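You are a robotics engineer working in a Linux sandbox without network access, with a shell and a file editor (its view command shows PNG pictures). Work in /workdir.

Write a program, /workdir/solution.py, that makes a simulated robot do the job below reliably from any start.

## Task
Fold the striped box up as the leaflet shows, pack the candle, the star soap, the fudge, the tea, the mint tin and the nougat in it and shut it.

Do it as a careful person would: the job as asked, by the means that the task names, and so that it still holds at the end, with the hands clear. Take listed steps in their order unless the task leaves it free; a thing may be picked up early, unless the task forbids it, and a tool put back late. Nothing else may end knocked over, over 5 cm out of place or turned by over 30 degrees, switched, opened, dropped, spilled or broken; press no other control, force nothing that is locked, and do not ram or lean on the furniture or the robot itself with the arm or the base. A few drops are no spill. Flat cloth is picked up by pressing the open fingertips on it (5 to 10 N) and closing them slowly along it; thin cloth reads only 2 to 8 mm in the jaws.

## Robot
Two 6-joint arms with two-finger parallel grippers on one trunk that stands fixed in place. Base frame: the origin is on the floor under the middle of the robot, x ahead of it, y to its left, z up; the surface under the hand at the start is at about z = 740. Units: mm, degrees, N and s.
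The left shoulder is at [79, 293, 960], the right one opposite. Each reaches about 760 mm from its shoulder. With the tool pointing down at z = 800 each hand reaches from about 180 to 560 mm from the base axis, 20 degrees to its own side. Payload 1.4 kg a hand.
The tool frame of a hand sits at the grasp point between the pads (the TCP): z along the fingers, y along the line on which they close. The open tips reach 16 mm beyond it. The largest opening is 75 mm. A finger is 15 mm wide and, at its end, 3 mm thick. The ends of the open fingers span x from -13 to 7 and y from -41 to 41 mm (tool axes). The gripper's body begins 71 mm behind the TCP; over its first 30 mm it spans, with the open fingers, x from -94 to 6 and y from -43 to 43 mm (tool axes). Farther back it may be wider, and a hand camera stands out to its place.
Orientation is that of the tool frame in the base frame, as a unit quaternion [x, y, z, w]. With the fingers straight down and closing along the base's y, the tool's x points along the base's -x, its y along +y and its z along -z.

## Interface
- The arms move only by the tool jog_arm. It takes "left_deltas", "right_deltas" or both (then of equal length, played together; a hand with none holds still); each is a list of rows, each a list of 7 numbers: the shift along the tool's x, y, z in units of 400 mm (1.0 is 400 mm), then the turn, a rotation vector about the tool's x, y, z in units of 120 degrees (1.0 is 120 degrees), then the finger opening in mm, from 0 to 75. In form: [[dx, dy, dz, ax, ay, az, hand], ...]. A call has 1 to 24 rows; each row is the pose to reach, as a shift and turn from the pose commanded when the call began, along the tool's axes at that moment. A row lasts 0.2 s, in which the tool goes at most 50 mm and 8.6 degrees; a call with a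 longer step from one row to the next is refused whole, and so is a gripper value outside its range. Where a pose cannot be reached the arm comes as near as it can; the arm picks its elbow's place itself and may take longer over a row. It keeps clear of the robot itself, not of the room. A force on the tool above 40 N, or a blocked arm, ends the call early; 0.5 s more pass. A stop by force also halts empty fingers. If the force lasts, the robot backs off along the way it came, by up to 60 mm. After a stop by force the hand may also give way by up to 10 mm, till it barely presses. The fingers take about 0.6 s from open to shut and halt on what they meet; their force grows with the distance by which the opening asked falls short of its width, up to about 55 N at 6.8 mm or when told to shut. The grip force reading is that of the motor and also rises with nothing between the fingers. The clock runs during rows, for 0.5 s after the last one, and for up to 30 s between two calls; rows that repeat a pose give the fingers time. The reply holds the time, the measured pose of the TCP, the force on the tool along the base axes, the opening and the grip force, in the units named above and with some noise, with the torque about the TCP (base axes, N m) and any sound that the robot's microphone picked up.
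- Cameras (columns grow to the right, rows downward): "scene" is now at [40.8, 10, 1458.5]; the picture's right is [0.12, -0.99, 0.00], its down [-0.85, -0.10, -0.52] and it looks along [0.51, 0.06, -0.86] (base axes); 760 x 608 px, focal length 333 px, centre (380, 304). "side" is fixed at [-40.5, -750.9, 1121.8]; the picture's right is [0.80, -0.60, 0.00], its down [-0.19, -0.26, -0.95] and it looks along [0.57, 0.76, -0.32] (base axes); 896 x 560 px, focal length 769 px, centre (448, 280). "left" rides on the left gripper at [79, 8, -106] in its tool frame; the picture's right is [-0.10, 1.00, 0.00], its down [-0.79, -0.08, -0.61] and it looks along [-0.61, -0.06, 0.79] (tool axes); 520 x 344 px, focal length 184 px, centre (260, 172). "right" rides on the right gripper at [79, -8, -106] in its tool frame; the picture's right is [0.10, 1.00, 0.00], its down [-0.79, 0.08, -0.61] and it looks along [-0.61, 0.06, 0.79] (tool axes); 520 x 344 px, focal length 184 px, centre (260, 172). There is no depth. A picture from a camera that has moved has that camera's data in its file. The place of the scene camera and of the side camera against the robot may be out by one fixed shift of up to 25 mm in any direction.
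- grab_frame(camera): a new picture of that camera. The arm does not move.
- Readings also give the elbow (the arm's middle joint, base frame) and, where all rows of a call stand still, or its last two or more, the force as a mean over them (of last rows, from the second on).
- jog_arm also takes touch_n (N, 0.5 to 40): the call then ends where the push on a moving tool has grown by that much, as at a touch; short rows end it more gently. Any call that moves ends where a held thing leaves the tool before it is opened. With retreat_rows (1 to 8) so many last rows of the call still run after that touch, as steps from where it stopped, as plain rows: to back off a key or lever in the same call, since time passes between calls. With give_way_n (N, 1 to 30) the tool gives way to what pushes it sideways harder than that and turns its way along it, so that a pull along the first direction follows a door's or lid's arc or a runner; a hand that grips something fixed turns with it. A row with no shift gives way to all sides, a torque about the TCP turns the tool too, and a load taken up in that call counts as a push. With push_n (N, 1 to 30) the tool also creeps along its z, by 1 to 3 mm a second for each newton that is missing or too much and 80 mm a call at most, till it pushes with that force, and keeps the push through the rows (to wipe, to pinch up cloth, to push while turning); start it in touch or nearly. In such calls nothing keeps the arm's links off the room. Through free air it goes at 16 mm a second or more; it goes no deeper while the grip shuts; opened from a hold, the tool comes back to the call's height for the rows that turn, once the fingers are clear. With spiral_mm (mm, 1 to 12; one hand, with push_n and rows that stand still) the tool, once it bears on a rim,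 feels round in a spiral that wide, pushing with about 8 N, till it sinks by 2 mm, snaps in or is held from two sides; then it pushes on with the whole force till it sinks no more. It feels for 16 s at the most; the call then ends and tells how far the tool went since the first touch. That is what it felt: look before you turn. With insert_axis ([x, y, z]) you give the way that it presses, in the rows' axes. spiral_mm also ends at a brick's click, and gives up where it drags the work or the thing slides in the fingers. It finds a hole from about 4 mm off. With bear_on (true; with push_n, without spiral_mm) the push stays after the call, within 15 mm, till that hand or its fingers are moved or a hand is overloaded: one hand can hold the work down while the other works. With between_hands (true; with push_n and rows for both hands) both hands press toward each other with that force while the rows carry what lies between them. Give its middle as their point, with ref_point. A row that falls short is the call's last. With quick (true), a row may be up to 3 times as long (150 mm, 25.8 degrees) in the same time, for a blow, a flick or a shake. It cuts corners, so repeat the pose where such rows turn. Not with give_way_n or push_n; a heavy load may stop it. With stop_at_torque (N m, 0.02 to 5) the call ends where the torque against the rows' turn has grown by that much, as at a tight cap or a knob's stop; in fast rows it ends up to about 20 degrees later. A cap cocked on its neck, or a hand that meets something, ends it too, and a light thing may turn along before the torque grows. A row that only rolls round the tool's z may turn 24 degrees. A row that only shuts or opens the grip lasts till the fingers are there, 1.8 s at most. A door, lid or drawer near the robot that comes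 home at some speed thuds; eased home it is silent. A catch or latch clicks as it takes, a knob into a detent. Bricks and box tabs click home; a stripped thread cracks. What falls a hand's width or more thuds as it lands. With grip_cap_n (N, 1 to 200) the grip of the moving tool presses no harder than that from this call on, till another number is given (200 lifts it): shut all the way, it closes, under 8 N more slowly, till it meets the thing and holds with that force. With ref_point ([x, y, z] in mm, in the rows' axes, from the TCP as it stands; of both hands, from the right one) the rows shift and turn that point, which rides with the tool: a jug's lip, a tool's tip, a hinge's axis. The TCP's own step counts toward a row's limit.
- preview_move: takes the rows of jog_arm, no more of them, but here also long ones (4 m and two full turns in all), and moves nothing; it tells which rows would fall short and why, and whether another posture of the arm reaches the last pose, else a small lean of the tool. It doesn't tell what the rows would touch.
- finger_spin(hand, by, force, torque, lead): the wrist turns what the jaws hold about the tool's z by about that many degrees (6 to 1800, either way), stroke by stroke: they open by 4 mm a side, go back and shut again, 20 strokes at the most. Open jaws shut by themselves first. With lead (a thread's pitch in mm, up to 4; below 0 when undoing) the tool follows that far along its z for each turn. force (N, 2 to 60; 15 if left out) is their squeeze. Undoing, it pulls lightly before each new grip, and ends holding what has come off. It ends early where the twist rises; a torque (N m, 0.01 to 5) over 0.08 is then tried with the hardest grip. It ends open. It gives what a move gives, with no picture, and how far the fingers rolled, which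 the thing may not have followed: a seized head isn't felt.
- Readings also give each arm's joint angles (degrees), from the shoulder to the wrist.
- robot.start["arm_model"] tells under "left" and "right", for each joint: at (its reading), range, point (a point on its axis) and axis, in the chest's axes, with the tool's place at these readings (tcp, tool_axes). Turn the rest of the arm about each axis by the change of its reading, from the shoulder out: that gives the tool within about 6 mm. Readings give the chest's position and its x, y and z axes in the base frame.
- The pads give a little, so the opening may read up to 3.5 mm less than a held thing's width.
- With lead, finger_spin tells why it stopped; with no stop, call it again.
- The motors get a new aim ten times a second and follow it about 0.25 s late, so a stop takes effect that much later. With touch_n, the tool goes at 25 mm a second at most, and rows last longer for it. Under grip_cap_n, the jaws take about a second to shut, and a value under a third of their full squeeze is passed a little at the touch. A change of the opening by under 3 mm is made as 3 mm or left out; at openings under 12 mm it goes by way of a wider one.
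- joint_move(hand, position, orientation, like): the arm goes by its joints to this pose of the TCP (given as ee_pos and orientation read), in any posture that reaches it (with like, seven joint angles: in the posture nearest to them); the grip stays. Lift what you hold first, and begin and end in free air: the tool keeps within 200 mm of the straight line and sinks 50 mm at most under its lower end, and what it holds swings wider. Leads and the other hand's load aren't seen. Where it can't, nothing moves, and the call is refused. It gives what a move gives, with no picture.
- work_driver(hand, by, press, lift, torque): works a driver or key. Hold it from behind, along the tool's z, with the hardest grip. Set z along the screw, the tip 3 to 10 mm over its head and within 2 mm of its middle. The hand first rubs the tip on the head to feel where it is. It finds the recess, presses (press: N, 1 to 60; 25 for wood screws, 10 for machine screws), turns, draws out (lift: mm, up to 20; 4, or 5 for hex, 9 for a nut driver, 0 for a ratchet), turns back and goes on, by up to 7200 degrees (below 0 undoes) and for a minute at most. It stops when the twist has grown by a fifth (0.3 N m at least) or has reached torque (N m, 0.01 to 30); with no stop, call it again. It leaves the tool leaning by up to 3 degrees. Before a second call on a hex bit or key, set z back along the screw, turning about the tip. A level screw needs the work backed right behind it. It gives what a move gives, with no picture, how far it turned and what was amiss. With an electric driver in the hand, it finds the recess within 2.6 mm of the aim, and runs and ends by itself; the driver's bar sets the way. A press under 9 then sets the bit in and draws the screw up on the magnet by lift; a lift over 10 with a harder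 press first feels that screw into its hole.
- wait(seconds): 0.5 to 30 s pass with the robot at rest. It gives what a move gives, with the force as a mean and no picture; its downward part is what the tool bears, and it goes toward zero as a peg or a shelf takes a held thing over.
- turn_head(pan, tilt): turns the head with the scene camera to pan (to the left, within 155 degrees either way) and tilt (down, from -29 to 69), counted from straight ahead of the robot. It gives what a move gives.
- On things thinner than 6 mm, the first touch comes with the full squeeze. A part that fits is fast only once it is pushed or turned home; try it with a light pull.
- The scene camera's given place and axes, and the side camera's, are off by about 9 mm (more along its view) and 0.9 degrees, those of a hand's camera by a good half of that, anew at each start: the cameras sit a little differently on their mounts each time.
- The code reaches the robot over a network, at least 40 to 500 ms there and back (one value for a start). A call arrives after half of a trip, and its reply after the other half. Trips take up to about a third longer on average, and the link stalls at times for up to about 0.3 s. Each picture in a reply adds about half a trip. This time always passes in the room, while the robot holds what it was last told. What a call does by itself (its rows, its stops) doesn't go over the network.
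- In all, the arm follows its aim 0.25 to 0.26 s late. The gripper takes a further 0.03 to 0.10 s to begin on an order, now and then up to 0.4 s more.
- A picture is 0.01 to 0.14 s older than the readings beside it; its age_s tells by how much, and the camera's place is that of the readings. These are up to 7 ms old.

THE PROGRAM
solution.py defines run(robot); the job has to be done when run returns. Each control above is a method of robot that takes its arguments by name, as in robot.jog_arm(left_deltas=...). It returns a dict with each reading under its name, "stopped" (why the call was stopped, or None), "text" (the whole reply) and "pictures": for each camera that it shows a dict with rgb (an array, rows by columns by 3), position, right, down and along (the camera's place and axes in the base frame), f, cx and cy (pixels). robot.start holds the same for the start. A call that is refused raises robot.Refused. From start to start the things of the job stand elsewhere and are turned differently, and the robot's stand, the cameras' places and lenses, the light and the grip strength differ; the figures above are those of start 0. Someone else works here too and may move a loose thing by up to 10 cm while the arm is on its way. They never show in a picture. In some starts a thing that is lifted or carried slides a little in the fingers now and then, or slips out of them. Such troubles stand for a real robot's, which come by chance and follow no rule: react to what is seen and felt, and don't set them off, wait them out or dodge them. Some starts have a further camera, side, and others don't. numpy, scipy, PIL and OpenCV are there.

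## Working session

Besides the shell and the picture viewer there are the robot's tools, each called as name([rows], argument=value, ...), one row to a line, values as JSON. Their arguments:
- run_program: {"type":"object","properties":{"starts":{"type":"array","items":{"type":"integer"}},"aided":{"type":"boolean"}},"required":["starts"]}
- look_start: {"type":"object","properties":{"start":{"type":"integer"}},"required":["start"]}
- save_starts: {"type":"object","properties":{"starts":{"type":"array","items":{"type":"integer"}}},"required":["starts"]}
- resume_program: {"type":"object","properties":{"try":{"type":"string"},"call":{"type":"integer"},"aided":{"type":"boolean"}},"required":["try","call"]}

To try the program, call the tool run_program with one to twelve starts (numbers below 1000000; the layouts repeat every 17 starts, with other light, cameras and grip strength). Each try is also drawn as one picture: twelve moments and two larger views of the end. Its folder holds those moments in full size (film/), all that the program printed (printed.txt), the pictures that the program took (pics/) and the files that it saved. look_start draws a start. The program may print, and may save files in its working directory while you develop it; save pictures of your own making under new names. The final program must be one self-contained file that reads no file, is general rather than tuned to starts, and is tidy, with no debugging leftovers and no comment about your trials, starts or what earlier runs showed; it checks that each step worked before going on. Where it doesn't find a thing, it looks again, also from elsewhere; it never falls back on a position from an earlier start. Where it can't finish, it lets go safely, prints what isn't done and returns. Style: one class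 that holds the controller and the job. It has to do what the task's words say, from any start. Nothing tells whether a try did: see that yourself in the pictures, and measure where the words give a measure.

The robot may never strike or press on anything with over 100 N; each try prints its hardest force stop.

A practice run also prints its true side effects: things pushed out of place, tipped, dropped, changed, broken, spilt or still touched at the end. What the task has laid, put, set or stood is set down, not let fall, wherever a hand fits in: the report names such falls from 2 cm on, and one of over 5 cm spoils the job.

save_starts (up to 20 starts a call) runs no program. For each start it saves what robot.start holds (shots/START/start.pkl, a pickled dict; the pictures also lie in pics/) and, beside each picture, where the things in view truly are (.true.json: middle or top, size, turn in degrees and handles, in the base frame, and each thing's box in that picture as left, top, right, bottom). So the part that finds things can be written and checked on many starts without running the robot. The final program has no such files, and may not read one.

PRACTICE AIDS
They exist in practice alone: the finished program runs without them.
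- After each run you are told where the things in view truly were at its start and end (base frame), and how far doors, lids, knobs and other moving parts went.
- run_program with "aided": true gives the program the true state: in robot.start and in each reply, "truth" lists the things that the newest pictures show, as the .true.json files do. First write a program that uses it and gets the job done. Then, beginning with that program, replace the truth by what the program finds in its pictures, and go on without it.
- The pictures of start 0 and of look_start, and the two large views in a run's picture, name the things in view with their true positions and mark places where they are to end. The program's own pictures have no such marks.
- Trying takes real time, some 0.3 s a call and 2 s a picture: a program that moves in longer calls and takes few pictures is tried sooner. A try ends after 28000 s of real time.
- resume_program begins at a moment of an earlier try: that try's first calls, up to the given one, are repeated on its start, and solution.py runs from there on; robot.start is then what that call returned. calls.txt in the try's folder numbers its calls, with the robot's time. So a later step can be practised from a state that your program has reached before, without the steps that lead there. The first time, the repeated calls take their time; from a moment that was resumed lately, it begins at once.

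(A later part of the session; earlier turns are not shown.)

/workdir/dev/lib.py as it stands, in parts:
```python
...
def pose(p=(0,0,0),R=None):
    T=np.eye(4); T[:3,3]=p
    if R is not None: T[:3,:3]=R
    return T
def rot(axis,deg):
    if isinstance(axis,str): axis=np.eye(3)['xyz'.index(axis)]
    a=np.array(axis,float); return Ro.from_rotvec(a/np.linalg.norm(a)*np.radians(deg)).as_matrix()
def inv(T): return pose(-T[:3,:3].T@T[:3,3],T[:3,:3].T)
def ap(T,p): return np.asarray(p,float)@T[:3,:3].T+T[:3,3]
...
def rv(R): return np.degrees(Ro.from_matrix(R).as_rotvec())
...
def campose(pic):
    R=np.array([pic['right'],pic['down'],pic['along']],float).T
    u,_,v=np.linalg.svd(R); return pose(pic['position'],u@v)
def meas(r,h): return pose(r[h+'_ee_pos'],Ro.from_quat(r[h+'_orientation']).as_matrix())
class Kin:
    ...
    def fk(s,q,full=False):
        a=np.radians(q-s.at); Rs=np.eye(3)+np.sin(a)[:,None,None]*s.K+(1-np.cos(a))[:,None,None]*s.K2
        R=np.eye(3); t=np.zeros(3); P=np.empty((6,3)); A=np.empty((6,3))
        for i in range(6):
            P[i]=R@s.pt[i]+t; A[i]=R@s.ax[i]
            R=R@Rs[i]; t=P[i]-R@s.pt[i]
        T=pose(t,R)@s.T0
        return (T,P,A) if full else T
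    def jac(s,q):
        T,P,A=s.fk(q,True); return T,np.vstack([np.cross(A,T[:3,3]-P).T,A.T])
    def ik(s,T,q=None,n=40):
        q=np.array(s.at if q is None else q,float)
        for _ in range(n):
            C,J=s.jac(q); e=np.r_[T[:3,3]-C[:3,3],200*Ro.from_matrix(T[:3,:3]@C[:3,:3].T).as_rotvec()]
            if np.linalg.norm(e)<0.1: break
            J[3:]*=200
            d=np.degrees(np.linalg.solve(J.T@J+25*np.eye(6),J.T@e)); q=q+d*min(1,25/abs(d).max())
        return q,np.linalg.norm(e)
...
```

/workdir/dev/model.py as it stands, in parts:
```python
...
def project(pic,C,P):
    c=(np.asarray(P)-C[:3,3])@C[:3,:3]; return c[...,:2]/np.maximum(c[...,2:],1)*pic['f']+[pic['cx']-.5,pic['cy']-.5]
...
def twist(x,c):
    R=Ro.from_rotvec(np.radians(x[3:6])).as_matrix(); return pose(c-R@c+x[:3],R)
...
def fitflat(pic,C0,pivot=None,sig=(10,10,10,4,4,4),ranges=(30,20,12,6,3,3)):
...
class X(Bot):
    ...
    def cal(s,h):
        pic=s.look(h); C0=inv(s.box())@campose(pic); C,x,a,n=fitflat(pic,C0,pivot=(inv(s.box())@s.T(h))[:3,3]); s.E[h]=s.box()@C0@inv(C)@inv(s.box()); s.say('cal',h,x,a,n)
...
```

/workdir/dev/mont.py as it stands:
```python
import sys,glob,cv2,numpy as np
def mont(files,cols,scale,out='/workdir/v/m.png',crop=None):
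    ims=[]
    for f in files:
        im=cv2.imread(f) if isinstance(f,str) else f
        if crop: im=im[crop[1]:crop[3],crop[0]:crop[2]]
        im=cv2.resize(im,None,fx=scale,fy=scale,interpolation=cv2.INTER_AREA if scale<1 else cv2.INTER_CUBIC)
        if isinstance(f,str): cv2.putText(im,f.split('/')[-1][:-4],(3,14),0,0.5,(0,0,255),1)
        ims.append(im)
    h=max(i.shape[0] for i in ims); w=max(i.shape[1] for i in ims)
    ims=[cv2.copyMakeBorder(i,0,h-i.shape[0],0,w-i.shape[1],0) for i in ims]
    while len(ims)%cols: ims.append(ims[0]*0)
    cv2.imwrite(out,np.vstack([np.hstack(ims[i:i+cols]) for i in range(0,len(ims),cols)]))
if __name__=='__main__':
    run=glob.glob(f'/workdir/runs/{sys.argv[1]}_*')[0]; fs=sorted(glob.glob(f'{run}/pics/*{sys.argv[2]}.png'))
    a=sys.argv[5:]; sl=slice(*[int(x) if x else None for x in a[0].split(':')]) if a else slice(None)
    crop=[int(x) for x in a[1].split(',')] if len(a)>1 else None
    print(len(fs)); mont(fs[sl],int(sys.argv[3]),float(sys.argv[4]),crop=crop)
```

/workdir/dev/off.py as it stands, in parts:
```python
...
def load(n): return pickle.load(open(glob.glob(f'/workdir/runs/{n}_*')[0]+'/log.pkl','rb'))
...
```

```bash
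cd /workdir/dev; cat > cal1.py <<'E'
from off import *
from model import *
from scipy.optimize import least_squares
np.set_printoptions(precision=2,suppress=True,linewidth=200)
import pickle,os
def data(run,st,B):
    L=pickle.load(open(f'/workdir/runs/{run}/log.pkl','rb')); am=pickle.load(open(f'../shots/{st}/start.pkl','rb'))['arm_model']; D={}
    for h in H:
        K=Kin(am[h]); D[h]=[]
        for i,e in enumerate(L):
            if h not in e['r'].get('pictures',{}): continue
            pic=e['r']['pictures'][h]
            T=meas(e['state'],h); C0=inv(B)@campose(pic)
            C,x,a,b=fitflat(pic,C0,pivot=(inv(B)@T)[:3,3]); q=np.array(e['state'][h+'_joint angles'])[[0,1,3,4,5,6]]
            C,x2,a,b=fitflat(pic,C,ranges=(4,3,2),sig=(50,50,50,20,20,20))
            qc,_=K.ik(e['cmd'][h],q)
            D[h].append(dict(q=q,T=T,C0=campose(pic),C=C,qc=qc,a=a,b=b,K=K,pic=pic,w=e['state'][h+'_width']))
    return D
if __name__=='__main__':
  A={}
  for run,st,B in (('013_start12',12,pose([349,-190.5,740],rot('z',172))),('013_start11',11,pose([440,-150,740],rot('z',-149)))):
    D=data(run,st,B); A[st]=(B,D)
    for h in H:
        for d in D[h]:
            E=inv(d['K'].fk(d['q']))@d['T']; M=inv(d['T'])@d['C0']; Ec=inv(d['T'])@B@d['C']@inv(M)
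            print(h,d['a'],d['b'],'fk',E[:3,3],rv(E[:3,:3]),'q-qc',d['q']-d['qc'],'err',Ec[:3,3],rv(Ec[:3,:3]))
  pickle.dump(A,open('/tmp/cal.pkl','wb'))
E
python3 cal1.py; python3 -c "
import pickle
for s in (0,11,12):
    print(pickle.load(open(f'/workdir/shots/{s}/start.pkl','rb'))['arm_model']['right'])"
```

```text
left 93 106 fk [-0.06 -0.14 -0.24] [-0.01 -0.06 -0.03] q-qc [-0.04 -0.22 -0.15  0.42  0.37 -0.05] err [ 5.13 15.72 -2.11] [-0.94  1.28 -1.67]
left 100 105 fk [0.56 0.2  0.27] [0.12 0.03 0.01] q-qc [-0.05  0.15 -0.05  0.21 -0.53  0.24] err [12.01  3.42  2.46] [ 1.17  1.43 -0.11]
left 146 157 fk [0.25 0.27 0.07] [-0.05  0.05 -0.05] q-qc [-0.   -0.25  0.13 -0.35  0.25 -0.28] err [ 6.22 15.56 -2.49] [-0.62  1.28 -1.23]
left 142 149 fk [0.27 0.08 0.39] [0.14 0.09 0.02] q-qc [-0.1   0.09  0.31 -0.12 -0.55 -0.32] err [10.49 18.98  2.  ] [-0.74  1.87  0.09]
left 141 148 fk [-0.3   0.42  0.22] [-0.05  0.04  0.04] q-qc [-0.02  0.17  0.23 -0.68 -0.15 -0.17] err [ 7.05 16.81  4.11] [-0.62  1.55 -0.01]
left 143 153 fk [ 0.04 -0.    0.14] [-0.    0.05 -0.03] q-qc [-0.03 -0.9   1.13 -0.82  0.19  0.19] err [ 5.16 16.14  1.25] [-0.71  1.54 -0.73]
left 133 134 fk [-0.18 -0.11 -0.19] [ 0.04 -0.06  0.04] q-qc [-0.22  0.2   0.18 -0.03 -0.34 -0.33] err [ 9.57 18.07  3.63] [-0.86  1.89 -0.05]
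left 116 120 fk [ 0.04 -0.2   0.45] [ 0.01  0.12 -0.06] q-qc [-0.09 -0.57  0.85 -0.77  0.17  0.45] err [ 8.1  11.98 -2.46] [-0.26  1.51 -1.71]
left 105 114 fk [ 0.58 -0.08  0.02] [-0.07  0.15 -0.07] q-qc [-0.01  0.37 -0.62  0.86 -0.31  0.52] err [14.47  6.5   1.52] [ 0.52  1.44 -0.03]
left 125 143 fk [-0.17  0.15 -0.2 ] [ 0.06 -0.04 -0.04] q-qc [ 0.06 -0.25  0.05 -0.18  0.15  0.31] err [10.78  6.38  4.97] [ 1.04  1.05 -0.94]
left 131 141 fk [-0.54 -0.51  0.03] [ 0.09 -0.14 -0.02] q-qc [-0.08  0.49 -0.49  0.59  0.17 -0.37] err [ 8.74 14.3   0.79] [-0.78  1.67 -0.69]
left 116 134 fk [ 0.19 -0.05  0.26] [-0.02  0.06 -0.  ] q-qc [-0.25 -0.2  -0.01 -0.01  0.32 -0.31] err [ 0.49 16.67 -2.87] [-0.53  1.09 -1.67]
left 107 109 fk [ 0.44 -0.23  0.58] [0.03 0.03 0.02] q-qc [-0.16  0.46 -0.93  0.64 -0.38  0.49] err [17.08  8.8  -1.2 ] [ 0.76  1.74 -1.36]
left 138 147 fk [ 0.15 -0.1   0.31] [-0.09 -0.03 -0.07] q-qc [ 0.03 -0.31  0.47 -0.21 -0.18 -0.16] err [ 1.82 19.12  3.21] [-1.45  1.36 -0.12]
right 118 127 fk [ 0.09  0.16 -0.23] [-0.08 -0.01 -0.02] q-qc [-0.2  -0.37  0.21  0.09 -0.36 -0.23] err [ 8.59 -2.71  4.45] [-2.45  2.16  0.97]
right 94 101 fk [-0.28  0.07  0.2 ] [-0.08 -0.06 -0.1 ] q-qc [ 0.3   0.13  0.09 -0.06  0.44  0.65] err [7.3  4.44 1.26] [-1.97  2.46  2.34]
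right 108 111 fk [-0.51 -0.32 -0.  ] [-0.02 -0.19 -0.11] q-qc [-0.23 -0.19 -0.07  0.56  0.09 -0.62] err [10.19  2.51  0.81] [-2.39  2.2   2.32]
right 91 102 fk [-0.4  -0.11 -0.12] [-0.06  0.02  0.  ] q-qc [ 0.17 -0.22  0.13 -0.07  0.08 -0.14] err [ 4.38 -4.41  2.69] [0.66 2.69 2.39]
right 95 109 fk [0.34 0.07 0.12] [-0.01  0.08  0.14] q-qc [-0.15  0.14 -0.24 -0.13  0.14  0.18] err [ 6.17 -8.58 -3.86] [-3.11  1.83  2.49]
right 137 143 fk [-0.09 -0.13 -0.12] [ 0.03 -0.01  0.03] q-qc [-0.02  0.12 -0.08  0.23  0.09 -0.39] err [ 2.58 -2.81 -2.33] [-0.93  2.95  2.64]
right 66 82 fk [0.59 0.04 0.09] [0.06 0.01 0.  ] q-qc [-0.12 -0.24  0.15 -0.39 -0.34  0.28] err [ 5.37 -3.19 -3.35] [-2.48  1.8   2.6 ]
right 120 147 fk [-0.03 -0.09 -0.  ] [ 0.05 -0.01 -0.05] q-qc [ 0.01  0.05 -0.08  0.4   0.32 -0.35] err [-4.35 -4.82 -4.49] [0.82 2.   3.28]
right 108 111 fk [-0.37  0.37  0.1 ] [-0.19 -0.03  0.05] q-qc [-0.06 -0.32 -0.09  1.12  0.06  0.24] err [9.53 4.59 5.12] [1.53 3.04 2.11]
right 96 104 fk [ 0.29 -0.34  0.15] [ 0.08 -0.01 -0.03] q-qc [-0.01 -0.09 -0.19  0.13  0.11  0.33] err [ 8.88 -4.53  2.25] [-2.3   2.11  2.06]
right 128 139 fk [-0.12  0.03  0.04] [ 0.05 -0.01 -0.04] q-qc [-0.05  0.02  0.07  0.13  0.17 -0.31] err [ 4.65  6.05 -2.5 ] [-1.1   3.21  3.27]
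right 122 124 fk [0.28 0.19 0.13] [-0.12 -0.01 -0.06] q-qc [-0.12  0.05  0.2  -0.07 -0.02  0.39] err [9.88 0.02 0.82] [-1.22  2.64  2.54]
right 63 71 fk [-0.17 -0.32  0.2 ] [-0.01 -0.07 -0.09] q-qc [ 0.24  0.05 -0.13  0.23 -0.13  0.6 ] err [10.1  -1.66  4.03] [-4.99 -1.6   1.64]
right 101 110 fk [-0.05  0.34  0.23] [-0.1  -0.04 -0.07] q-qc [-0.07 -0.1   0.    0.03  0.21 -0.16] err [ 4.38 -3.97 -1.8 ] [-3.32  0.59  2.59]
left 163 172 fk [ 0.28 -0.14  0.05] [-0.08  0.01  0.06] q-qc [-0.03 -0.33 -0.06  0.23 -0.16  0.25] err [11.   12.03  8.25] [-0.32  2.14  5.71]
left 135 145 fk [0.57 0.04 0.51] [0.   0.06 0.11] q-qc [ 0.08  0.2  -0.21  0.44  0.32  0.13] err [10.98 10.75  8.71] [0.38 1.99 5.33]
left 165 170 fk [-0.19 -0.15 -0.54] [ 0.01  0.01 -0.01] q-qc [-0.03  0.36 -0.17  0.32 -0.49 -0.23] err [13.74  9.26  8.9 ] [0.01 2.22 6.08]
left 165 172 fk [-0.31  0.13 -0.2 ] [ 0.04 -0.08  0.04] q-qc [-0.03  0.34 -0.22  0.24  0.19  0.63] err [13.03 10.58  9.32] [0.68 1.91 5.47]
left 179 197 fk [ 0.37  0.22 -0.47] [-0.04 -0.02 -0.09] q-qc [ 0.2   0.01 -0.31  0.06  0.43 -0.18] err [6.15 9.23 7.18] [0.53 1.33 5.36]
left 140 146 fk [ 0.27 -0.23 -0.39] [ 0.07 -0.03 -0.03] q-qc [-0.05  0.33 -0.24  0.35 -0.33 -0.26] err [ 9.25 18.44  8.  ] [-1.3   1.96  5.56]
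left 165 172 fk [-0.14  0.05  0.37] [-0.05 -0.02 -0.08] q-qc [-0.01  0.42 -1.15  0.5  -0.26 -0.21] err [ 5.67 16.    9.27] [-1.89  1.42  6.12]
left 158 162 fk [-0.45  0.36 -0.35] [-0.03  0.05 -0.05] q-qc [ 0.1   0.53 -0.64  0.13  0.17  0.37] err [ 6.17 14.72  9.65] [-1.97  1.47  5.57]
left 202 224 fk [-0.2   0.21  0.08] [-0.02 -0.06  0.02] q-qc [ 0.12 -0.05  0.14  0.31 -0.08 -0.25] err [ 5.9  12.68  8.69] [-2.17  1.01  5.71]
left 150 166 fk [0.12 0.37 0.3 ] [-0.09 -0.04 -0.04] q-qc [ 0.01 -0.29  0.2  -0.3   0.23  0.32] err [ 4.48 15.49  7.38] [-1.54  1.68  5.15]
left 162 174 fk [0.39 0.03 0.46] [0.01 0.02 0.11] q-qc [ 0.11 -0.35  0.33 -0.52  0.02 -0.2 ] err [ 3.21 14.65  8.  ] [-1.7   1.23  5.58]
left 178 183 fk [ 0.34  0.02 -0.12] [0.01 0.05 0.01] q-qc [-0.01  0.25  0.18 -0.06 -0.32  0.28] err [11.77 15.33  7.75] [-1.12  2.13  5.86]
left 158 168 fk [-0.04 -0.06 -0.15] [-0.    0.01  0.01] q-qc [ 0.02 -0.54  0.89 -0.84  0.27  0.45] err [12.48 15.61  6.57] [-0.74  2.04  5.63]
left 200 216 fk [ 0.3   0.13 -0.15] [ 0.04 -0.04 -0.04] q-qc [ 0.08  0.18 -0.12  0.34 -0.27  0.41] err [8.96 3.63 9.82] [1.26 1.27 6.09]
right 104 117 fk [-0.53  0.29 -0.14] [-0.02  0.01  0.01] q-qc [-0.07 -0.06  0.08  0.29  0.26 -0.4 ] err [5.27 2.21 9.61] [ 0.72 -0.37  2.05]
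right 140 151 fk [ 0.14  0.49 -0.18] [-0.05 -0.09  0.02] q-qc [-0.09 -0.07  0.03  0.13 -0.27 -0.26] err [ 0.32  2.58 12.28] [-1.08 -1.02  2.55]
right 227 257 fk [-0.08 -0.24  0.06] [-0.03 -0.07  0.04] q-qc [-0.04  0.04  0.11  0.22 -0.13  0.14] err [3.1  2.42 8.31] [ 0.53 -0.06  2.2 ]
right 146 164 fk [0.41 0.51 0.26] [-0.1  -0.01  0.08] q-qc [-0.02 -0.04 -0.05 -0.18  0.27  0.32] err [4.38 3.23 8.02] [1.04 0.8  2.52]
right 182 197 fk [-0.1  -0.13 -0.04] [-0.02 -0.03  0.04] q-qc [ 0.05 -0.38  0.36 -0.35 -0.08 -0.18] err [ 0.07  1.42 13.08] [ 0.96 -0.63  2.99]
right 172 184 fk [-0.05  0.34  0.05] [-0.04  0.02 -0.04] q-qc [-0.05  0.15 -0.17  0.29 -0.42  0.4 ] err [3.64 0.31 5.43] [0.21 0.65 2.23]
right 153 185 fk [0.38 0.26 0.14] [-0.08  0.09  0.02] q-qc [-0.15 -0.29  0.09  0.35 -0.01 -0.3 ] err [2.31 2.52 7.16] [ 0.59 -0.01  2.19]
right 124 137 fk [ 0.07 -0.34 -0.09] [ 0.09 -0.01  0.11] q-qc [-0.14 -0.13  0.05 -0.08  0.05 -0.22] err [ 2.69  0.2  12.57] [ 1.24 -0.42  2.58]
right 112 123 fk [-0.42 -0.35 -0.17] [ 0.09 -0.09  0.08] q-qc [ 0.01  0.22 -0.63  0.61  0.26 -0.28] err [5.86 1.89 9.52] [ 1.   -0.34  2.09]
right 99 113 fk [0.13 0.15 0.24] [-0.01  0.05  0.01] q-qc [-0.14  0.04 -0.19  0.51 -0.28  0.3 ] err [ 5.14 -1.69  9.86] [-0.48  0.6   1.81]
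right 114 125 fk [-0.15  0.21 -0.42] [-0.08  0.06  0.1 ] q-qc [ 0.02 -0.03  0.33 -0.34 -0.12 -0.18] err [2.32 3.97 8.66] [-0.44 -0.95  2.64]
right 152 165 fk [-0.18  0.37 -0.11] [-0.04  0.01  0.08] q-qc [ 0.05  0.17 -0.1   0.39  0.4   0.41] err [3.87 2.76 8.84] [ 0.27 -0.31  2.18]
right 109 126 fk [-0.02  0.31 -0.48] [-0.01 -0.04  0.  ] q-qc [-0.19  0.03  0.01 -0.03 -0.01  0.23] err [ 3.18  0.5  10.81] [1.42 0.03 2.55]
right 150 164 fk [-0.09 -0.04 -0.16] [ 0.   -0.02 -0.14] q-qc [-0.2   0.46 -0.19  0.18  0.16  0.18] err [3.5  1.51 9.55] [0.87 1.47 2.  ]
{'at': [35.93, 24.51, 0.0, 80.88, 74.24, 90.1, 35.65], 'range': [[-148.0, 173.0], [-88.0, 118.0], [0.0, 0.0], [2.0, 175.0], [-88.0, 88.0], [2.0, 178.0], [-118.0, 118.0]], 'point': [[60.0, -300.0, -40.9], [76.2, -288.2, 0.0], [76.2, -288.2, 0.0], [164.9, -224.0, 240.2], [369.0, -76.0, 233.1], [401.4, -52.6, 159.3], [369.6, -75.6, 123.8]], 'axis': [[0.0, 0.0, 1.0], [-0.5869, 0.8097, 0.0], [0.0, 0.0, 0.0], [-0.5869, 0.8097, 0.0], [-0.5869, 0.8097, 0.0], [-0.8097, -0.5869, -0.0066], [0.0064, 0.0024, -1.0]], 'slides': [False, False, False, False, False, False, False], 'tcp': [326.5, -75.6, -7.5], 'tool_axes': [[-1.0, -0.005, -0.0064], [-0.005, 1.0, 0.0024], [0.0064, 0.0024, -1.0]]}
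{'at': [42.88, 14.58, 0.0, 84.35, 80.82, 89.73, 42.63], 'range': [[-148.0, 173.0], [-88.0, 118.0], [0.0, 0.0], [2.0, 175.0], [-88.0, 88.0], [2.0, 178.0], [-118.0, 118.0]], 'point': [[60.0, -300.0, -40.9], [74.6, -286.4, 0.0], [74.6, -286.4, 0.0], [123.3, -241.1, 255.5], [307.5, -70.1, 276.7], [336.7, -43.0, 202.9], [307.8, -69.7, 167.4]], 'axis': [[0.0, 0.0, 1.0], [-0.6805, 0.7328, 0.0], [0.0, 0.0, 0.0], [-0.6805, 0.7328, 0.0], [-0.6805, 0.7328, 0.0], [-0.7328, -0.6805, -0.0043], [0.0, 0.0063, -1.0]], 'slides': [False, False, False, False, False, False, False], 'tcp': [263.8, -69.1, 36.4], 'tool_axes': [[-1.0, -0.0044, 0.0], [-0.0044, 1.0, 0.0063], [0.0, 0.0063, -1.0]]}
{'at': [36.36, 25.26, 0.0, 79.81, 74.68, 90.06, 36.09], 'range': [[-148.0, 173.0], [-88.0, 118.0], [0.0, 0.0], [2.0, 175.0], [-88.0, 88.0], [2.0, 178.0], [-118.0, 118.0]], 'point': [[60.0, -300.0, -40.9], [76.1, -288.1, 0.0], [76.1, -288.1, 0.0], [166.8, -221.3, 238.8], [369.9, -71.9, 233.0], [402.0, -48.3, 159.2], [370.3, -71.6, 123.7]], 'axis': [[0.0, 0.0, 1.0], [-0.5928, 0.8054, 0.0], [0.0, 0.0, 0.0], [-0.5928, 0.8054, 0.0], [-0.5928, 0.8054, 0.0], [-0.8054, -0.5928, -0.0043], [0.0041, 0.0017, -1.0]], 'slides': [False, False, False, False, False, False, False], 'tcp': [326.9, -71.6, -7.5], 'tool_axes': [[-1.0, -0.0046, -0.0042], [-0.0046, 1.0, 0.0017], [0.0041, 0.0017, -1.0]]}
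```

```bash
cd /workdir/dev; cat > cal2.py <<'E'
from off import *
from model import *
from scipy.optimize import least_squares
np.set_printoptions(precision=2,suppress=True,linewidth=220)
A=pickle.load(open('/tmp/cal.pkl','rb'))
def grav(K,q):
    F,P,Ax=K.fk(q,True)
    M=[(1,(P[1]+P[2])/2,1.3),(2,(P[2]+P[3])/2,1.0),(3,P[4],.45),(4,P[5],.4),(5,ap(F,[-40,0,-90]),.65)]
    return np.array([sum(np.cross(c-P[i],[0,0,-9.8*m])@Ax[i] for j,c,m in M if j>=i) for i in range(6)])/1000
for st,(B,D) in A.items():
    for h in H:
        for d in D[h]: d['q']=d['K'].ik(d['T'],d['q'])[0]; d['g']=grav(d['K'],d['q'])
    def res(x,mode,hs=H):
        o=[];pr=[x[:3]/.4,x[3:4]/.3]; Bt=twist(np.r_[x[:2],x[3],0,0,x[2]],B[:3,3])@B
        for k,h in enumerate(H):
            y=x[4+30*k:34+30*k]
            for d in D[h]:
                if d['a']<80: continue
                K=d['K']; dq=y[:6].copy()
                if mode>=1: dq=dq+y[12:18]*d['g']
                if mode>=2: dq=dq+y[18:24]*np.tanh(d['g']/.1)*[0,0,1,1,1,0]
                if mode>=3: dq=dq+y[24:30]*(d['q']-K.at)/100
                M=inv(d['T'])@d['C0']@twist(y[6:12],np.zeros(3))
                E=inv(K.fk(d['q']+dq))@Bt@d['C']@inv(M); o.append(np.r_[E[:3,3],rv(E[:3,:3])*3])
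            pr+=[y[:6]/3,y[6:9]/4,y[9:12]/.6,y[12:18]/.5,y[18:24]/.5,y[24:30]/1]
        return np.r_[np.ravel(o),np.concatenate(pr)],np.array(o)
    for mode in (0,1,2,3):
        r=least_squares(lambda x:res(x,mode)[0],np.zeros(64),loss='soft_l1'); R=res(r.x,mode)[1]/[1,1,1,3,3,3]
        print(st,mode,r.x[:4],'rms',R.std(0),'cost',r.cost)
        for k in (0,1): y=r.x[4+30*k:34+30*k]; print('    ',*y.reshape(5,6)[:3+max(mode-1,0)])
    print(R)
E
python3 cal2.py
```

```text
12 0 [-5.83 -0.12 -0.03  0.08] rms [1.56 2.55 1.01 0.38 0.29 0.31] cost 103.70148375605787
     [-0.54  0.55  0.73  0.98 -0.4  -0.05] [ 4.01  0.87 -4.59 -0.41  0.41  0.08] [ 0.  0. -0.  0. -0.  0.]
     [-0.9   1.27 -0.8   1.95 -1.19  1.38] [-0.79 -0.97 -5.33  0.56  0.16  0.29] [0. 0. 0. 0. 0. 0.]
12 1 [-4.64 -0.08  0.03  0.05] rms [1.56 2.63 1.03 0.36 0.23 0.32] cost 98.56759547476383
     [-0.67  0.32 -1.2   0.8  -0.27 -0.08] [ 3.85  0.09 -3.11 -0.3   0.27 -0.01] [ 0.   -0.01  0.38  0.2   0.5   0.01]
     [-0.9   1.76 -1.48  2.13 -1.14  1.32] [-0.83 -1.43 -4.56  0.55  0.17  0.3 ] [-0.   -0.06  0.08  0.21 -0.22  0.01]
12 2 [-4.54 -0.07  0.02  0.05] rms [1.59 2.66 1.04 0.33 0.23 0.33] cost 97.43125677719013
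     [-0.69  0.11 -1.28  0.68 -0.26 -0.1 ] [ 3.85 -0.29 -2.5  -0.25  0.23 -0.03] [ 0.   -0.    0.43  0.21  0.05  0.  ] [ 0.    0.   -0.03  0.09  0.21 -0.  ]
     [-0.9   1.86 -1.5   2.11 -1.13  1.33] [-0.91 -1.27 -4.67  0.55  0.17  0.31] [ 0.   -0.07  0.09  0.25 -0.1   0.  ] [ 0.   -0.   -0.04 -0.07 -0.08  0.  ]
12 3 [-1.49  0.12  0.06  0.04] rms [1.21 2.49 1.02 0.37 0.22 0.37] cost 86.21819458863555
     [-0.48  0.88 -1.62  0.72 -0.32 -0.35] [ 3.84  0.58 -2.84 -0.17  0.19 -0.03] [ 0.   -0.03  0.39  0.42  0.06 -0.02] [-0.   -0.   -0.04  0.09  0.17  0.  ] [-1.27 -0.03 -0.05  0.49 -0.36 -0.54]
     [-1.5   2.97 -3.03  2.38 -1.12  1.28] [-0.39 -0.38 -5.03  0.34  0.15  0.26] [ 0.   -0.11  0.24  0.04 -0.08 -0.01] [ 0.   -0.   -0.06 -0.1  -0.03  0.  ] [-2.57  0.02  0.09 -0.17  0.22  0.4 ]
[[ 0.65 -0.63 -0.06 -0.38  0.08 -0.37]
 [-2.48 -0.38 -0.6  -0.   -0.17  0.23]
 [-0.55 -0.26 -0.59  0.08 -0.03  0.01]
 [ 1.85  1.    0.61  0.3   0.09  0.29]
 [-0.95  0.96  2.31  0.38 -0.23  0.11]
 [-0.68 -0.28  0.16  0.1  -0.1  -0.  ]
 [-0.03  0.85  0.77  0.09 -0.06 -0.05]
 [-0.44 -1.78 -0.61 -0.2   0.21 -0.28]
 [ 0.5  -0.25  0.1  -0.12 -0.3   0.23]
 [-0.01  0.97  1.26 -0.47  0.28 -0.14]
 [ 0.52 -1.61 -0.11 -0.08 -0.11  0.1 ]
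 [-1.39  2.02 -0.7  -0.17  0.06 -0.46]
 [ 1.07 -0.18 -1.2   0.06  0.1  -0.03]
 [ 1.96  0.1  -0.17  0.41  0.1   0.11]
 [ 1.25 -1.1   1.22 -0.16 -0.6  -0.36]
 [-1.44  4.06  0.76  0.88  0.16  0.2 ]
 [-0.8   2.24 -1.95  0.    0.   -0.08]
 [ 0.97  0.3   0.35 -0.4  -0.02 -0.23]
 [ 0.38 -6.42 -1.74 -0.55  0.21 -0.17]
 [-0.3  -0.84 -0.17  0.07  0.12 -0.1 ]
 [-3.18 -5.94  0.39  0.11 -0.6  -0.26]
 [ 0.47  4.84  2.3   0.2   0.22  1.4 ]
 [ 0.29 -0.98  0.4   0.39 -0.06  0.02]
 [ 0.13  1.67 -0.43 -0.85  0.19  0.84]
 [ 1.39  2.92 -0.8   0.49 -0.15  0.11]
 [-1.   -3.48 -0.61 -0.49  0.12  0.06]]
11 0 [-0.19  0.32 -0.01  0.03] rms [1.52 1.5  1.26 0.33 0.22 0.23] cost 74.175592025117
     [-0.53  2.61 -2.1   1.53 -0.25 -6.08] [ 1.32 -0.69 -5.17  0.05  0.28  0.3 ] [-0.  0.  0.  0.  0. -0.]
     [ 0.44 -0.27  0.85 -1.21  1.04  2.64] [ 0.28 -6.76  4.19  0.25  0.18  0.22] [0. 0. 0. 0. 0. 0.]
11 1 [-0.13  0.21 -0.    0.01] rms [1.22 1.51 1.2  0.26 0.21 0.22] cost 65.13407117451221
     [-0.47  3.64 -3.21  1.32 -0.2  -6.02] [ 1.68 -1.36 -4.66  0.05  0.27  0.27] [ 0.   -0.09  0.17  0.42  0.16  0.  ]
     [ 0.39 -1.04  0.5  -0.95  1.    2.58] [ 0.4  -8.07  5.79  0.24  0.16  0.2 ] [-0.    0.06  0.05  0.49  0.61 -0.01]
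11 2 [-0.13  0.2  -0.04  0.01] rms [1.21 1.5  1.17 0.26 0.22 0.22] cost 63.827498028372304
     [-0.49  3.34 -3.14  1.27 -0.25 -6.07] [ 1.59 -1.95 -4.07  0.1   0.28  0.29] [-0.   -0.08  0.19  0.44  0.04  0.  ] [-0.    0.   -0.06  0.03  0.23 -0.  ]
     [ 0.41 -1.1   0.7  -0.85  1.02  2.6 ] [ 0.32 -8.12  5.93  0.26  0.15  0.2 ] [-0.    0.06  0.    0.18  0.22 -0.01] [0.   0.   0.02 0.23 0.14 0.  ]
11 3 [-0.06  0.13  0.01 -0.01] rms [0.95 1.31 1.03 0.28 0.19 0.2 ] cost 54.2149094695246
     [-0.01  2.66 -2.99  1.4  -0.23 -6.02] [ 1.65 -2.06 -3.63  0.05  0.28  0.28] [-0.   -0.01  0.17  0.31  0.03 -0.  ] [-0.    0.   -0.06  0.04  0.22 -0.  ] [-1.07 -0.34  0.19 -0.22 -0.1  -0.1 ]
     [-0.01  0.44  1.49 -1.59  1.03  2.53] [ 0.66 -6.75  4.83  0.19  0.15  0.19] [ 0.   -0.1  -0.05  0.24  0.1  -0.03] [ 0.   -0.    0.04  0.13  0.06 -0.  ] [-1.26  0.21 -1.59 -0.75 -0.53  0.07]
[[-0.04 -0.74 -0.19  0.09  0.21  0.1 ]
 [-0.53 -0.08  0.77  0.17  0.14 -0.02]
 [-0.36 -0.63  0.04  0.03  0.    0.23]
 [ 1.23  2.65  0.73  0.    0.06 -0.09]
 [-0.92 -0.98 -0.16  0.07  0.01 -0.11]
 [ 0.65  2.23 -0.23 -0.02  0.13 -0.02]
 [-0.56 -0.93  0.13  0.06  0.05  0.24]
 [ 0.91 -1.88  1.34 -0.27  0.05  0.06]
 [ 3.37 -0.92  0.43 -0.   -0.17  0.05]
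 [-1.5   0.72 -0.64 -0.21 -0.01 -0.33]
 [-1.05  0.02 -0.64  0.15 -0.06 -0.1 ]
 [ 0.45  1.16 -0.82 -0.05 -0.09  0.03]
 [ 1.07  2.19 -1.78 -0.08 -0.11 -0.05]
 [-0.36  0.15  0.62 -0.08 -0.28  0.03]
 [ 0.12 -0.36 -0.26 -0.17 -0.46  0.02]
 [-0.38 -0.93  0.97 -0.26 -0.03 -0.01]
 [ 0.18  0.57 -0.32 -0.13  0.02 -0.1 ]
 [ 0.16  1.12 -0.05  0.33  0.22  0.19]
 [-0.54  0.38  1.32  0.33  0.18  0.25]
 [ 0.14 -1.95 -1.4  -0.24 -0.03 -0.21]
 [-0.76  0.29  0.13  0.02 -0.14 -0.2 ]
 [ 0.77  0.15  1.73  0.33 -0.01 -0.25]
 [ 0.62 -0.45 -0.53  0.08 -0.57  0.05]
 [ 0.47 -3.7   3.2  -1.19  0.08 -0.55]
 [ 0.18  0.29 -1.22 -0.16  0.08 -0.04]
 [ 0.16  0.87  0.13 -0.03  0.28  0.07]
 [-0.16 -0.2   0.23  0.29 -0.17  0.39]
 [-1.63  0.68 -1.4   0.09  0.22  0.39]]
```

```bash
cd /workdir/dev; cat > /tmp/a.py <<'E'
import sys; sys.path.insert(0,'/workdir/dev')
from off import *
from model import *
A=pickle.load(open('/tmp/cal.pkl','rb'))
ims=[]
for st in A:
    B,D=A[st]
    for h in H:
        for d in D[h][:3]:
            pic=d['pic']; im=np.ascontiguousarray(pic['rgb'][...,::-1]); im=(255*(im/255.)**.6).astype(np.uint8)
            sc=2; im=cv2.resize(im,None,fx=sc,fy=sc,interpolation=cv2.INTER_CUBIC)
            C=inv(d['T'])@d['C0']; w=d['w']/2
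            for P in ([6,w,16],[6,-w,16],[-6,w,16],[-6,-w,16],[6,w,-30],[6,-w,-30]):
                p=(project(pic,C,np.array(P,float))+.5)*sc-.5; cv2.circle(im,(int(p[0]),int(p[1])),2,(0,0,255),-1)
            ims.append(im[240:560,260:780])
mont(ims,3,1)
E
python3 /tmp/a.py
```

```text
(no output)
```

View /workdir/v/m.png

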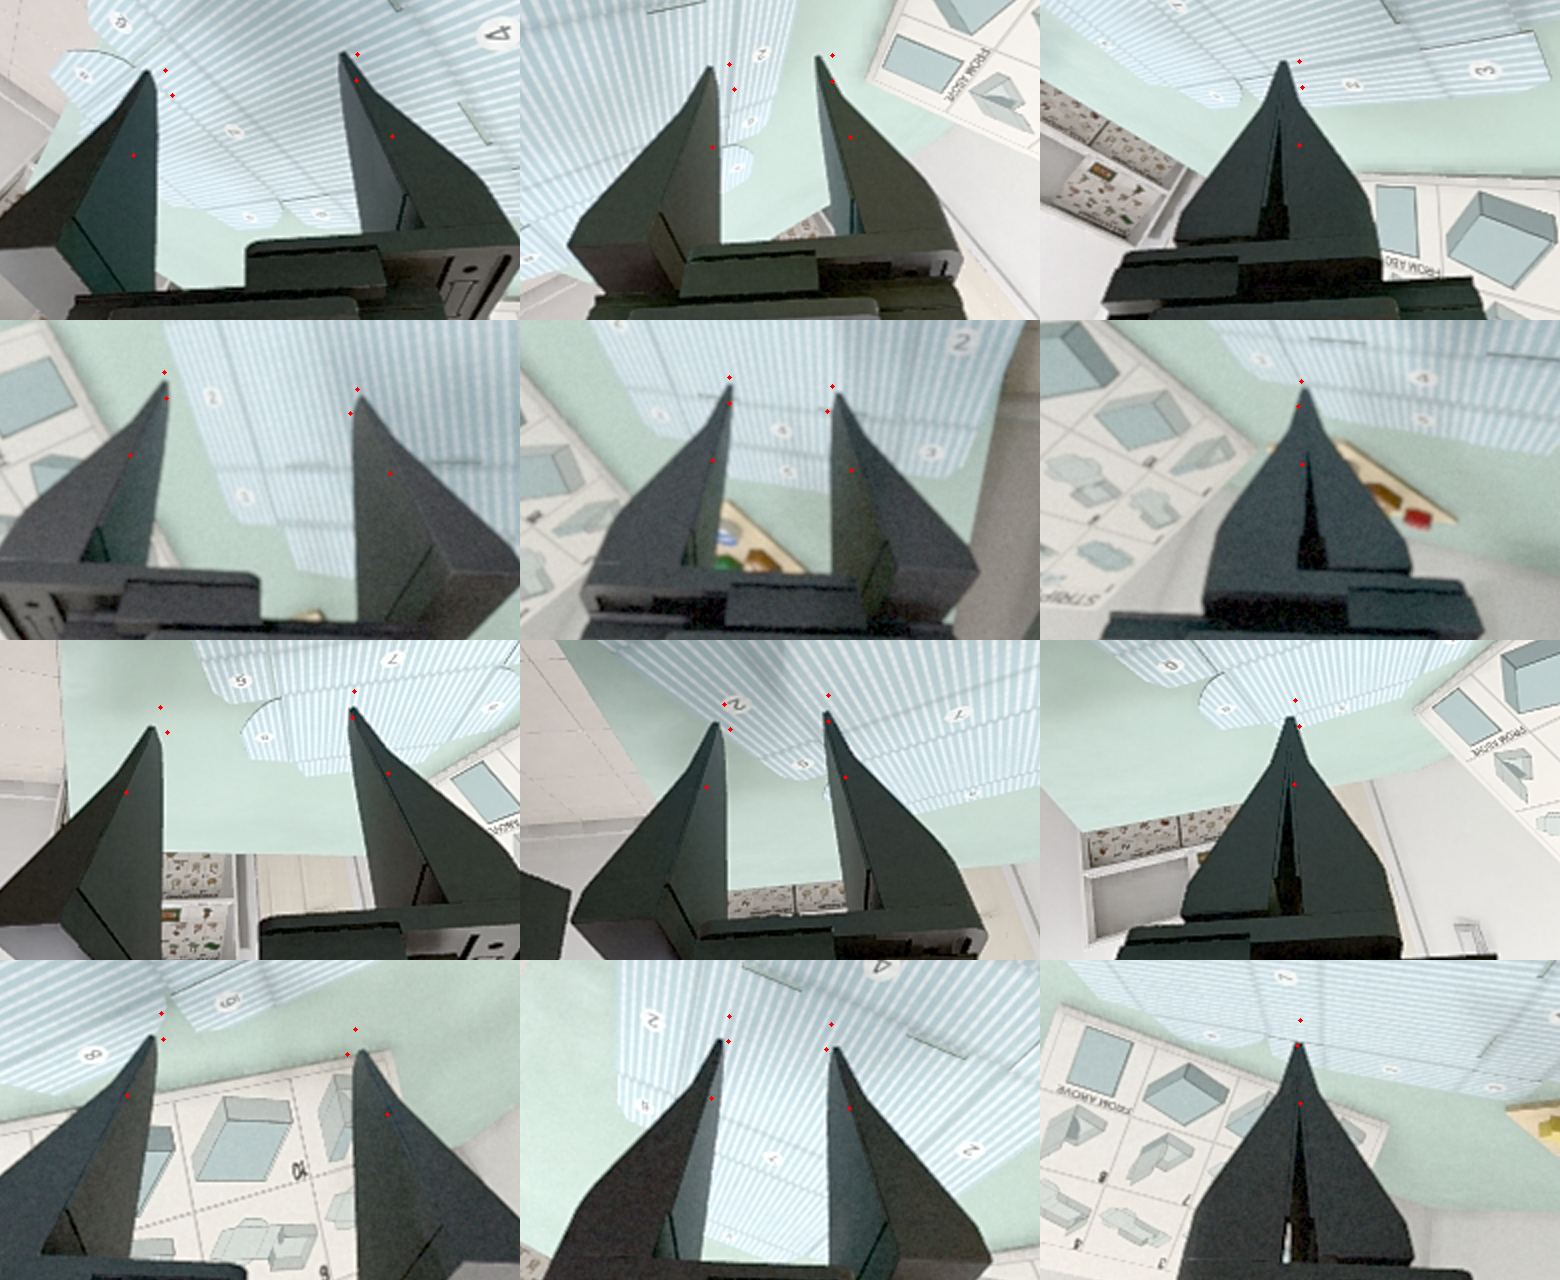

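```bash
cd /workdir/dev; cat > /tmp/a.py <<'E'
import sys; sys.path.insert(0,'/workdir/dev')
from off import *
from model import *
np.set_printoptions(precision=2,suppress=True,linewidth=220)
def apex(pic,p,r=16):
    x0,y0=int(p[0])-r,int(p[1])-r; Y=pic['rgb'][y0:y0+2*r+14,x0:x0+2*r].astype(np.float32).mean(2)
    Y=cv2.resize(Y,None,fx=4,fy=4,interpolation=cv2.INTER_CUBIC); lo=np.percentile(Y[-24:],5); hi=np.median(Y[:40])
    if hi-lo<50: return None
    n,lab=cv2.connectedComponents((Y<(lo+hi)/2).astype(np.uint8)); ids=lab[-1][lab[-1]>0]
    if not len(ids): return None
    ys,xs=np.nonzero(lab==np.bincount(ids).argmax()); top=ys.min()
    if top==0: return None
    return np.array([x0+(xs[ys<top+4].mean()+.5)/4-.5,y0+top/4-.5])
def onz(pic,C,p,z=16):
    d=C[:3,:3]@[(p[0]-pic['cx']+.5)/pic['f'],(p[1]-pic['cy']+.5)/pic['f'],1]; return C[:3,3]+d*(z-C[2,3])/d[2]
for h in H:
    o=[]
    for st in range(17):
        r=pickle.load(open(f'../shots/{st}/start.pkl','rb')); pic=r['pictures'][h]; C=inv(meas(r,h))@campose(pic)
        a=[apex(pic,project(pic,C,np.array([2,s*38.5,16.]))) for s in (-1,1)]
        if any(x is None for x in a): print(st,h,'none'); continue
        o.append(np.r_[onz(pic,C,a[0])[:2],onz(pic,C,a[1])[:2],pic['f'],C[:3,3]])
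    o=np.array(o); print(h,len(o),'mean',o.mean(0),'sd',o.std(0)); print(o[:6])
A=pickle.load(open('/tmp/cal.pkl','rb'))
for st in A:
    B,D=A[st]
    for h in H:
        for d in D[h][:9]:
            pic=d['pic']; C=inv(d['T'])@d['C0']; w=d['w']/2+1
            a=[apex(pic,project(pic,C,np.array([2,s*w,16.]))) for s in (-1,1)]
            print(st,h,d['w'],[None if x is None else onz(pic,C,x)[:2] for x in a])
E
python3 /tmp/a.py
```

```text
left 17 mean [   6.65  -39.66    6.23   37.33  184.     79.49    7.78 -106.41] sd [4.76 5.83 4.4  3.89 0.   0.64 0.59 0.2 ]
[[  13.27  -28.07    6.24   35.72  184.     79.37    8.84 -106.44]
 [   5.45  -40.34    5.58   42.92  184.     80.07    7.48 -106.71]
 [   7.97  -43.84    4.73   31.33  184.     78.51    8.21 -106.58]
 [   6.7   -39.75    6.32   38.59  184.     80.09    8.51 -106.54]
 [   9.23  -42.39    9.72   32.7   184.     78.52    8.09 -106.36]
 [   1.12  -34.56    2.17   45.27  184.     78.82    7.83 -106.33]]
right 17 mean [   5.19  -40.45    5.4    38.37  184.     79.51   -7.79 -106.24] sd [4.27 4.24 4.11 4.74 0.   0.27 0.24 0.13]
[[   3.01  -37.56    4.04   38.2   184.     79.5    -8.11 -106.36]
 [   9.63  -38.32    9.51   40.13  184.     79.4    -7.89 -106.23]
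 [   5.86  -42.43    5.68   35.24  184.     79.82   -7.8  -106.35]
 [   5.65  -46.52    5.85   33.57  184.     79.53   -8.16 -106.23]
 [  -1.56  -46.37   -2.57   33.88  184.     79.86   -7.78 -106.29]
 [   9.33  -46.7     8.92   32.95  184.     79.54   -7.34 -106.29]]
12 left 74.9 [array([  7.44, -44.61]), array([ 7.92, 31.81])]
12 left 40.0 [array([  6.41, -27.94]), array([ 6.96, 14.46])]
12 left 0.0 [array([ 7.43, -6.31]), array([ 7.43, -6.31])]
12 left 74.9 [array([  7.04, -44.39]), array([ 7.56, 32.03])]
12 left 40.0 [array([  6.92, -27.19]), array([ 7.5 , 15.18])]
12 left 0.0 [array([ 7.65, -6.07]), array([ 7.65, -6.1 ])]
12 left 74.9 [array([  6.95, -44.85]), array([ 7.74, 32.04])]
12 left 40.0 [array([  7.1 , -27.55]), array([ 7.82, 14.66])]
12 left 0.0 [array([ 6.61, -6.48]), array([ 6.62, -6.51])]
12 right 74.9 [array([  2.73, -37.74]), array([ 3.43, 39.59])]
12 right 40.0 [array([  3.1 , -20.07]), array([ 3.36, 22.63])]
12 right 0.0 [array([3.5 , 1.19]), array([3.5 , 1.19])]
12 right 74.9 [array([  2.21, -37.31]), array([ 3.14, 40.24])]
12 right 40.0 [array([  3.14, -19.74]), array([ 3.04, 23.31])]
12 right 0.0 [array([2.85, 1.5 ]), array([2.85, 1.52])]
12 right 74.9 [array([  2.5 , -37.92]), array([ 2.9 , 39.82])]
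12 right 40.0 [array([  2.78, -19.75]), array([ 2.98, 22.84])]
12 right 0.0 [array([3.3 , 1.76]), array([3.3 , 1.76])]
11 left 75.0 [array([ -1.99, -43.51]), array([-0.57, 37.38])]
11 left 39.9 [array([ -1.46, -25.41]), array([-0.61, 19.36])]
11 left 0.0 [array([-0.44, -3.01]), array([-0.44, -3.01])]
11 left 75.0 [array([ -0.9 , -43.55]), array([ 0.13, 37.33])]
11 left 39.9 [array([ -1.31, -25.  ]), array([-0.25, 19.86])]
11 left 0.0 [array([-1.13, -3.05]), array([-1.13, -3.05])]
11 left 75.0 [array([ -2.34, -44.51]), array([-1.  , 36.55])]
11 left 39.9 [array([ -1.64, -26.29]), array([-1.06, 18.53])]
11 left 0.0 [array([-1.3 , -4.05]), array([-1.3 , -4.05])]
11 right 75.0 [array([ -4.23, -42.48]), array([-2.67, 42.63])]
11 right 39.9 [array([ -4.52, -23.84]), array([-3.84, 23.41])]
11 right 0.0 [array([-3.63, -0.07]), array([-3.63, -0.09])]
11 right 75.0 [array([ -4.82, -42.89]), array([-3.7 , 42.73])]
11 right 39.9 [array([ -4.47, -23.5 ]), array([-3.8 , 23.68])]
11 right 0.0 [array([-3.81,  0.05]), array([-3.81,  0.08])]
11 right 75.0 [array([ -1.31, -51.77]), array([-3.31, 42.66])]
11 right 39.9 [array([ -4.33, -23.26]), array([-3.87, 23.82])]
11 right 0.0 [array([-3.45,  0.35]), array([-3.45,  0.35])]
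```

```bash
cd /workdir/dev; cat > /tmp/a.py <<'E'
import sys; sys.path.insert(0,'/workdir/dev')
from off import *
from model import *
np.set_printoptions(precision=3,suppress=True,linewidth=220)
r=pickle.load(open(f'../shots/3/start.pkl','rb'))
print({k:v for k,v in r['pictures']['left'].items() if k!='rgb'}); print(r['left_ee_pos'],r['left_orientation'])
for h in H:
    Ms=[]
    for st in range(17):
        r=pickle.load(open(f'../shots/{st}/start.pkl','rb')); Ms.append(inv(meas(r,h))@campose(r['pictures'][h]))
    A=pickle.load(open('/tmp/cal.pkl','rb'))
    M2=[inv(d['T'])@d['C0'] for st in A for d in A[st][1][h]]
    for M in (Ms,M2):
        X=np.array([np.r_[m[:3,3],rv(m[:3,:3])] for m in M]); print(h,X.mean(0),X.std(0))
    print(np.mean(Ms+M2,0))
L=pickle.load(open('../runs/013_start11/log.pkl','rb'))
for e in L[3:6]: print(e['name'],e['r']['text'][:900],{k:v for p in e['r'].get('pictures',{}).values() for k,v in p.items() if k!='rgb'})
E
python3 /tmp/a.py
```

```text
{'position': array([ 233.2,  124.1, 1097.7]), 'right': array([ 0.103,  0.995, -0.003]), 'down': array([ 0.789, -0.08 ,  0.609]), 'along': array([ 0.605, -0.065, -0.793]), 'f': 184.0, 'cx': 260.0, 'cy': 172.0, 'age_s': 0.093}
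[312.6, 114.9, 990.7] [0.003, 1.0, -0.001, -0.003]
left [  79.492    7.784 -106.406  -28.428  -31.371   91.72 ] [0.642 0.59  0.199 0.09  0.063 0.062]
left [  79.418    7.646 -106.356  -28.463  -31.347   91.795] [0.653 0.638 0.345 0.053 0.066 0.045]
[[  -0.097   -0.787   -0.609   79.446]
 [   0.995   -0.077   -0.06     7.698]
 [  -0.      -0.612    0.791 -106.375]
 [   0.       0.       0.       1.   ]]
right [  79.512   -7.789 -106.242  -30.572  -27.71    81.126] [0.271 0.244 0.134 0.089 0.073 0.071]
right [  79.463   -7.753 -106.253  -30.576  -27.74    81.088] [0.243 0.325 0.178 0.063 0.053 0.045]
[[   0.097   -0.787   -0.609   79.481]
 [   0.995    0.077    0.06    -7.767]
 [  -0.      -0.612    0.791 -106.249]
 [   0.       0.       0.       1.   ]]
grab_frame taken {'position': array([ 435. , -256. ,  914.1]), 'right': array([-0.281,  0.907,  0.313]), 'down': array([ 0.609, -0.083,  0.789]), 'along': array([ 0.742,  0.412, -0.529]), 'f': 184.0, 'cx': 260.0, 'cy': 172.0, 'age_s': 0.036}
jog_arm t: 11.7
left_ee_pos: [281.3, 280.2, 979.8]
left_orientation: [-0.003, 1.0, 0.0, 0.0]
left_wrist_force: [1.2, 0.6, 0.2]
left_mean force: [1.35, -0.53, 0.24]
left_torque: [0.05, 0.02, 0.03]
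left_width: 75.0
left_grasp_force: 0.1
left_joint angles: [4.2, -1.3, 0.0, 106.0, 75.4, 90.0, 4.5]
left_elbow: [73.9, 299.0, 1223.9]
right_ee_pos: [370.8, -94.8, 834.9]
right_orientation: [0.372, 0.92, -0.122, -0.031]
right_wrist_force: [0.9, 0.3, 1.8]
right_mean force: [0.05, 0.18, -0.09]
right_torque: [0.01, 0.02, 0.02]
right_width: 39.9
right_grasp_force: 0.0
right_joint angles: [29.5, 43.2, 0.0, 79.8, 70.3, 95.8, 74.2]
right_elbow: [235.2, -200.9, 1152.7]
right joints allow a turn about the tool's z of: [40.0, -200.0]
chest position: [-0.0, -0.0, 959.9]
chest axes: [[1.0, 0.0, 0.0], [0.0, 1.0, 0.0], [0.0, 0.0, 1.0]]
head pan, tilt: [-1.3, 61.2] {}
grab_frame taken {'position': array([323.8, -23.9, 937.4]), 'right': array([ 0.603,  0.758, -0.248]), 'down': array([ 0.71 , -0.368,  0.601]), 'along': array([ 0.364, -0.538, -0.76 ]), 'f': 184.0, 'cx': 260.0, 'cy': 172.0, 'age_s': 0.018}
```

```bash
cd /workdir/dev; cat > /tmp/a.py <<'E'
import sys; sys.path.insert(0,'/workdir/dev')
from off import *
from model import *
np.set_printoptions(precision=2,suppress=True,linewidth=220)
am=pickle.load(open(f'../shots/12/start.pkl','rb'))['arm_model']
for h in H:
    K=Kin(am[h]); X=[];Y=[]
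    for run in ('009','010','011','012'):
        try: L=load(run)
        except Exception as e: continue
        for e in L:
            if e['name']!='jog_arm': continue
            s=e['state']; q=np.array(s[h+'_joint angles'])[[0,1,3,4,5,6]]; qc,_=K.ik(e['cmd'][h],q); T,J=K.jac(q); J[:3]/=1000
            tau=J.T@np.r_[s[h+'_wrist_force'],s[h+'_torque']]
            if abs(q-qc).max()<15: X.append(np.radians(q-qc)); Y.append(tau)
    X=np.array(X);Y=np.array(Y); k=(X*Y).sum(0)/(X*X).sum(0); print(h,len(X),k,(Y-k*X).std(0),np.degrees(abs(X).max(0)),abs(Y).max(0))
E
python3 /tmp/a.py
```

```text
left 198 [ 98.39 340.39 187.85  28.78  14.07  11.26] [0.37 0.64 0.74 0.22 0.11 0.06] [0.29 1.13 1.12 0.77 1.9  0.72] [1.   6.64 2.79 0.99 0.55 0.27]
right 198 [51.99 14.52 17.62 13.01 12.99 14.98] [0.39 1.08 1.28 0.8  0.11 0.11] [ 0.63  6.49 11.64  7.3   3.72  1.69] [1.93 5.71 4.36 2.35 0.96 0.41]
```

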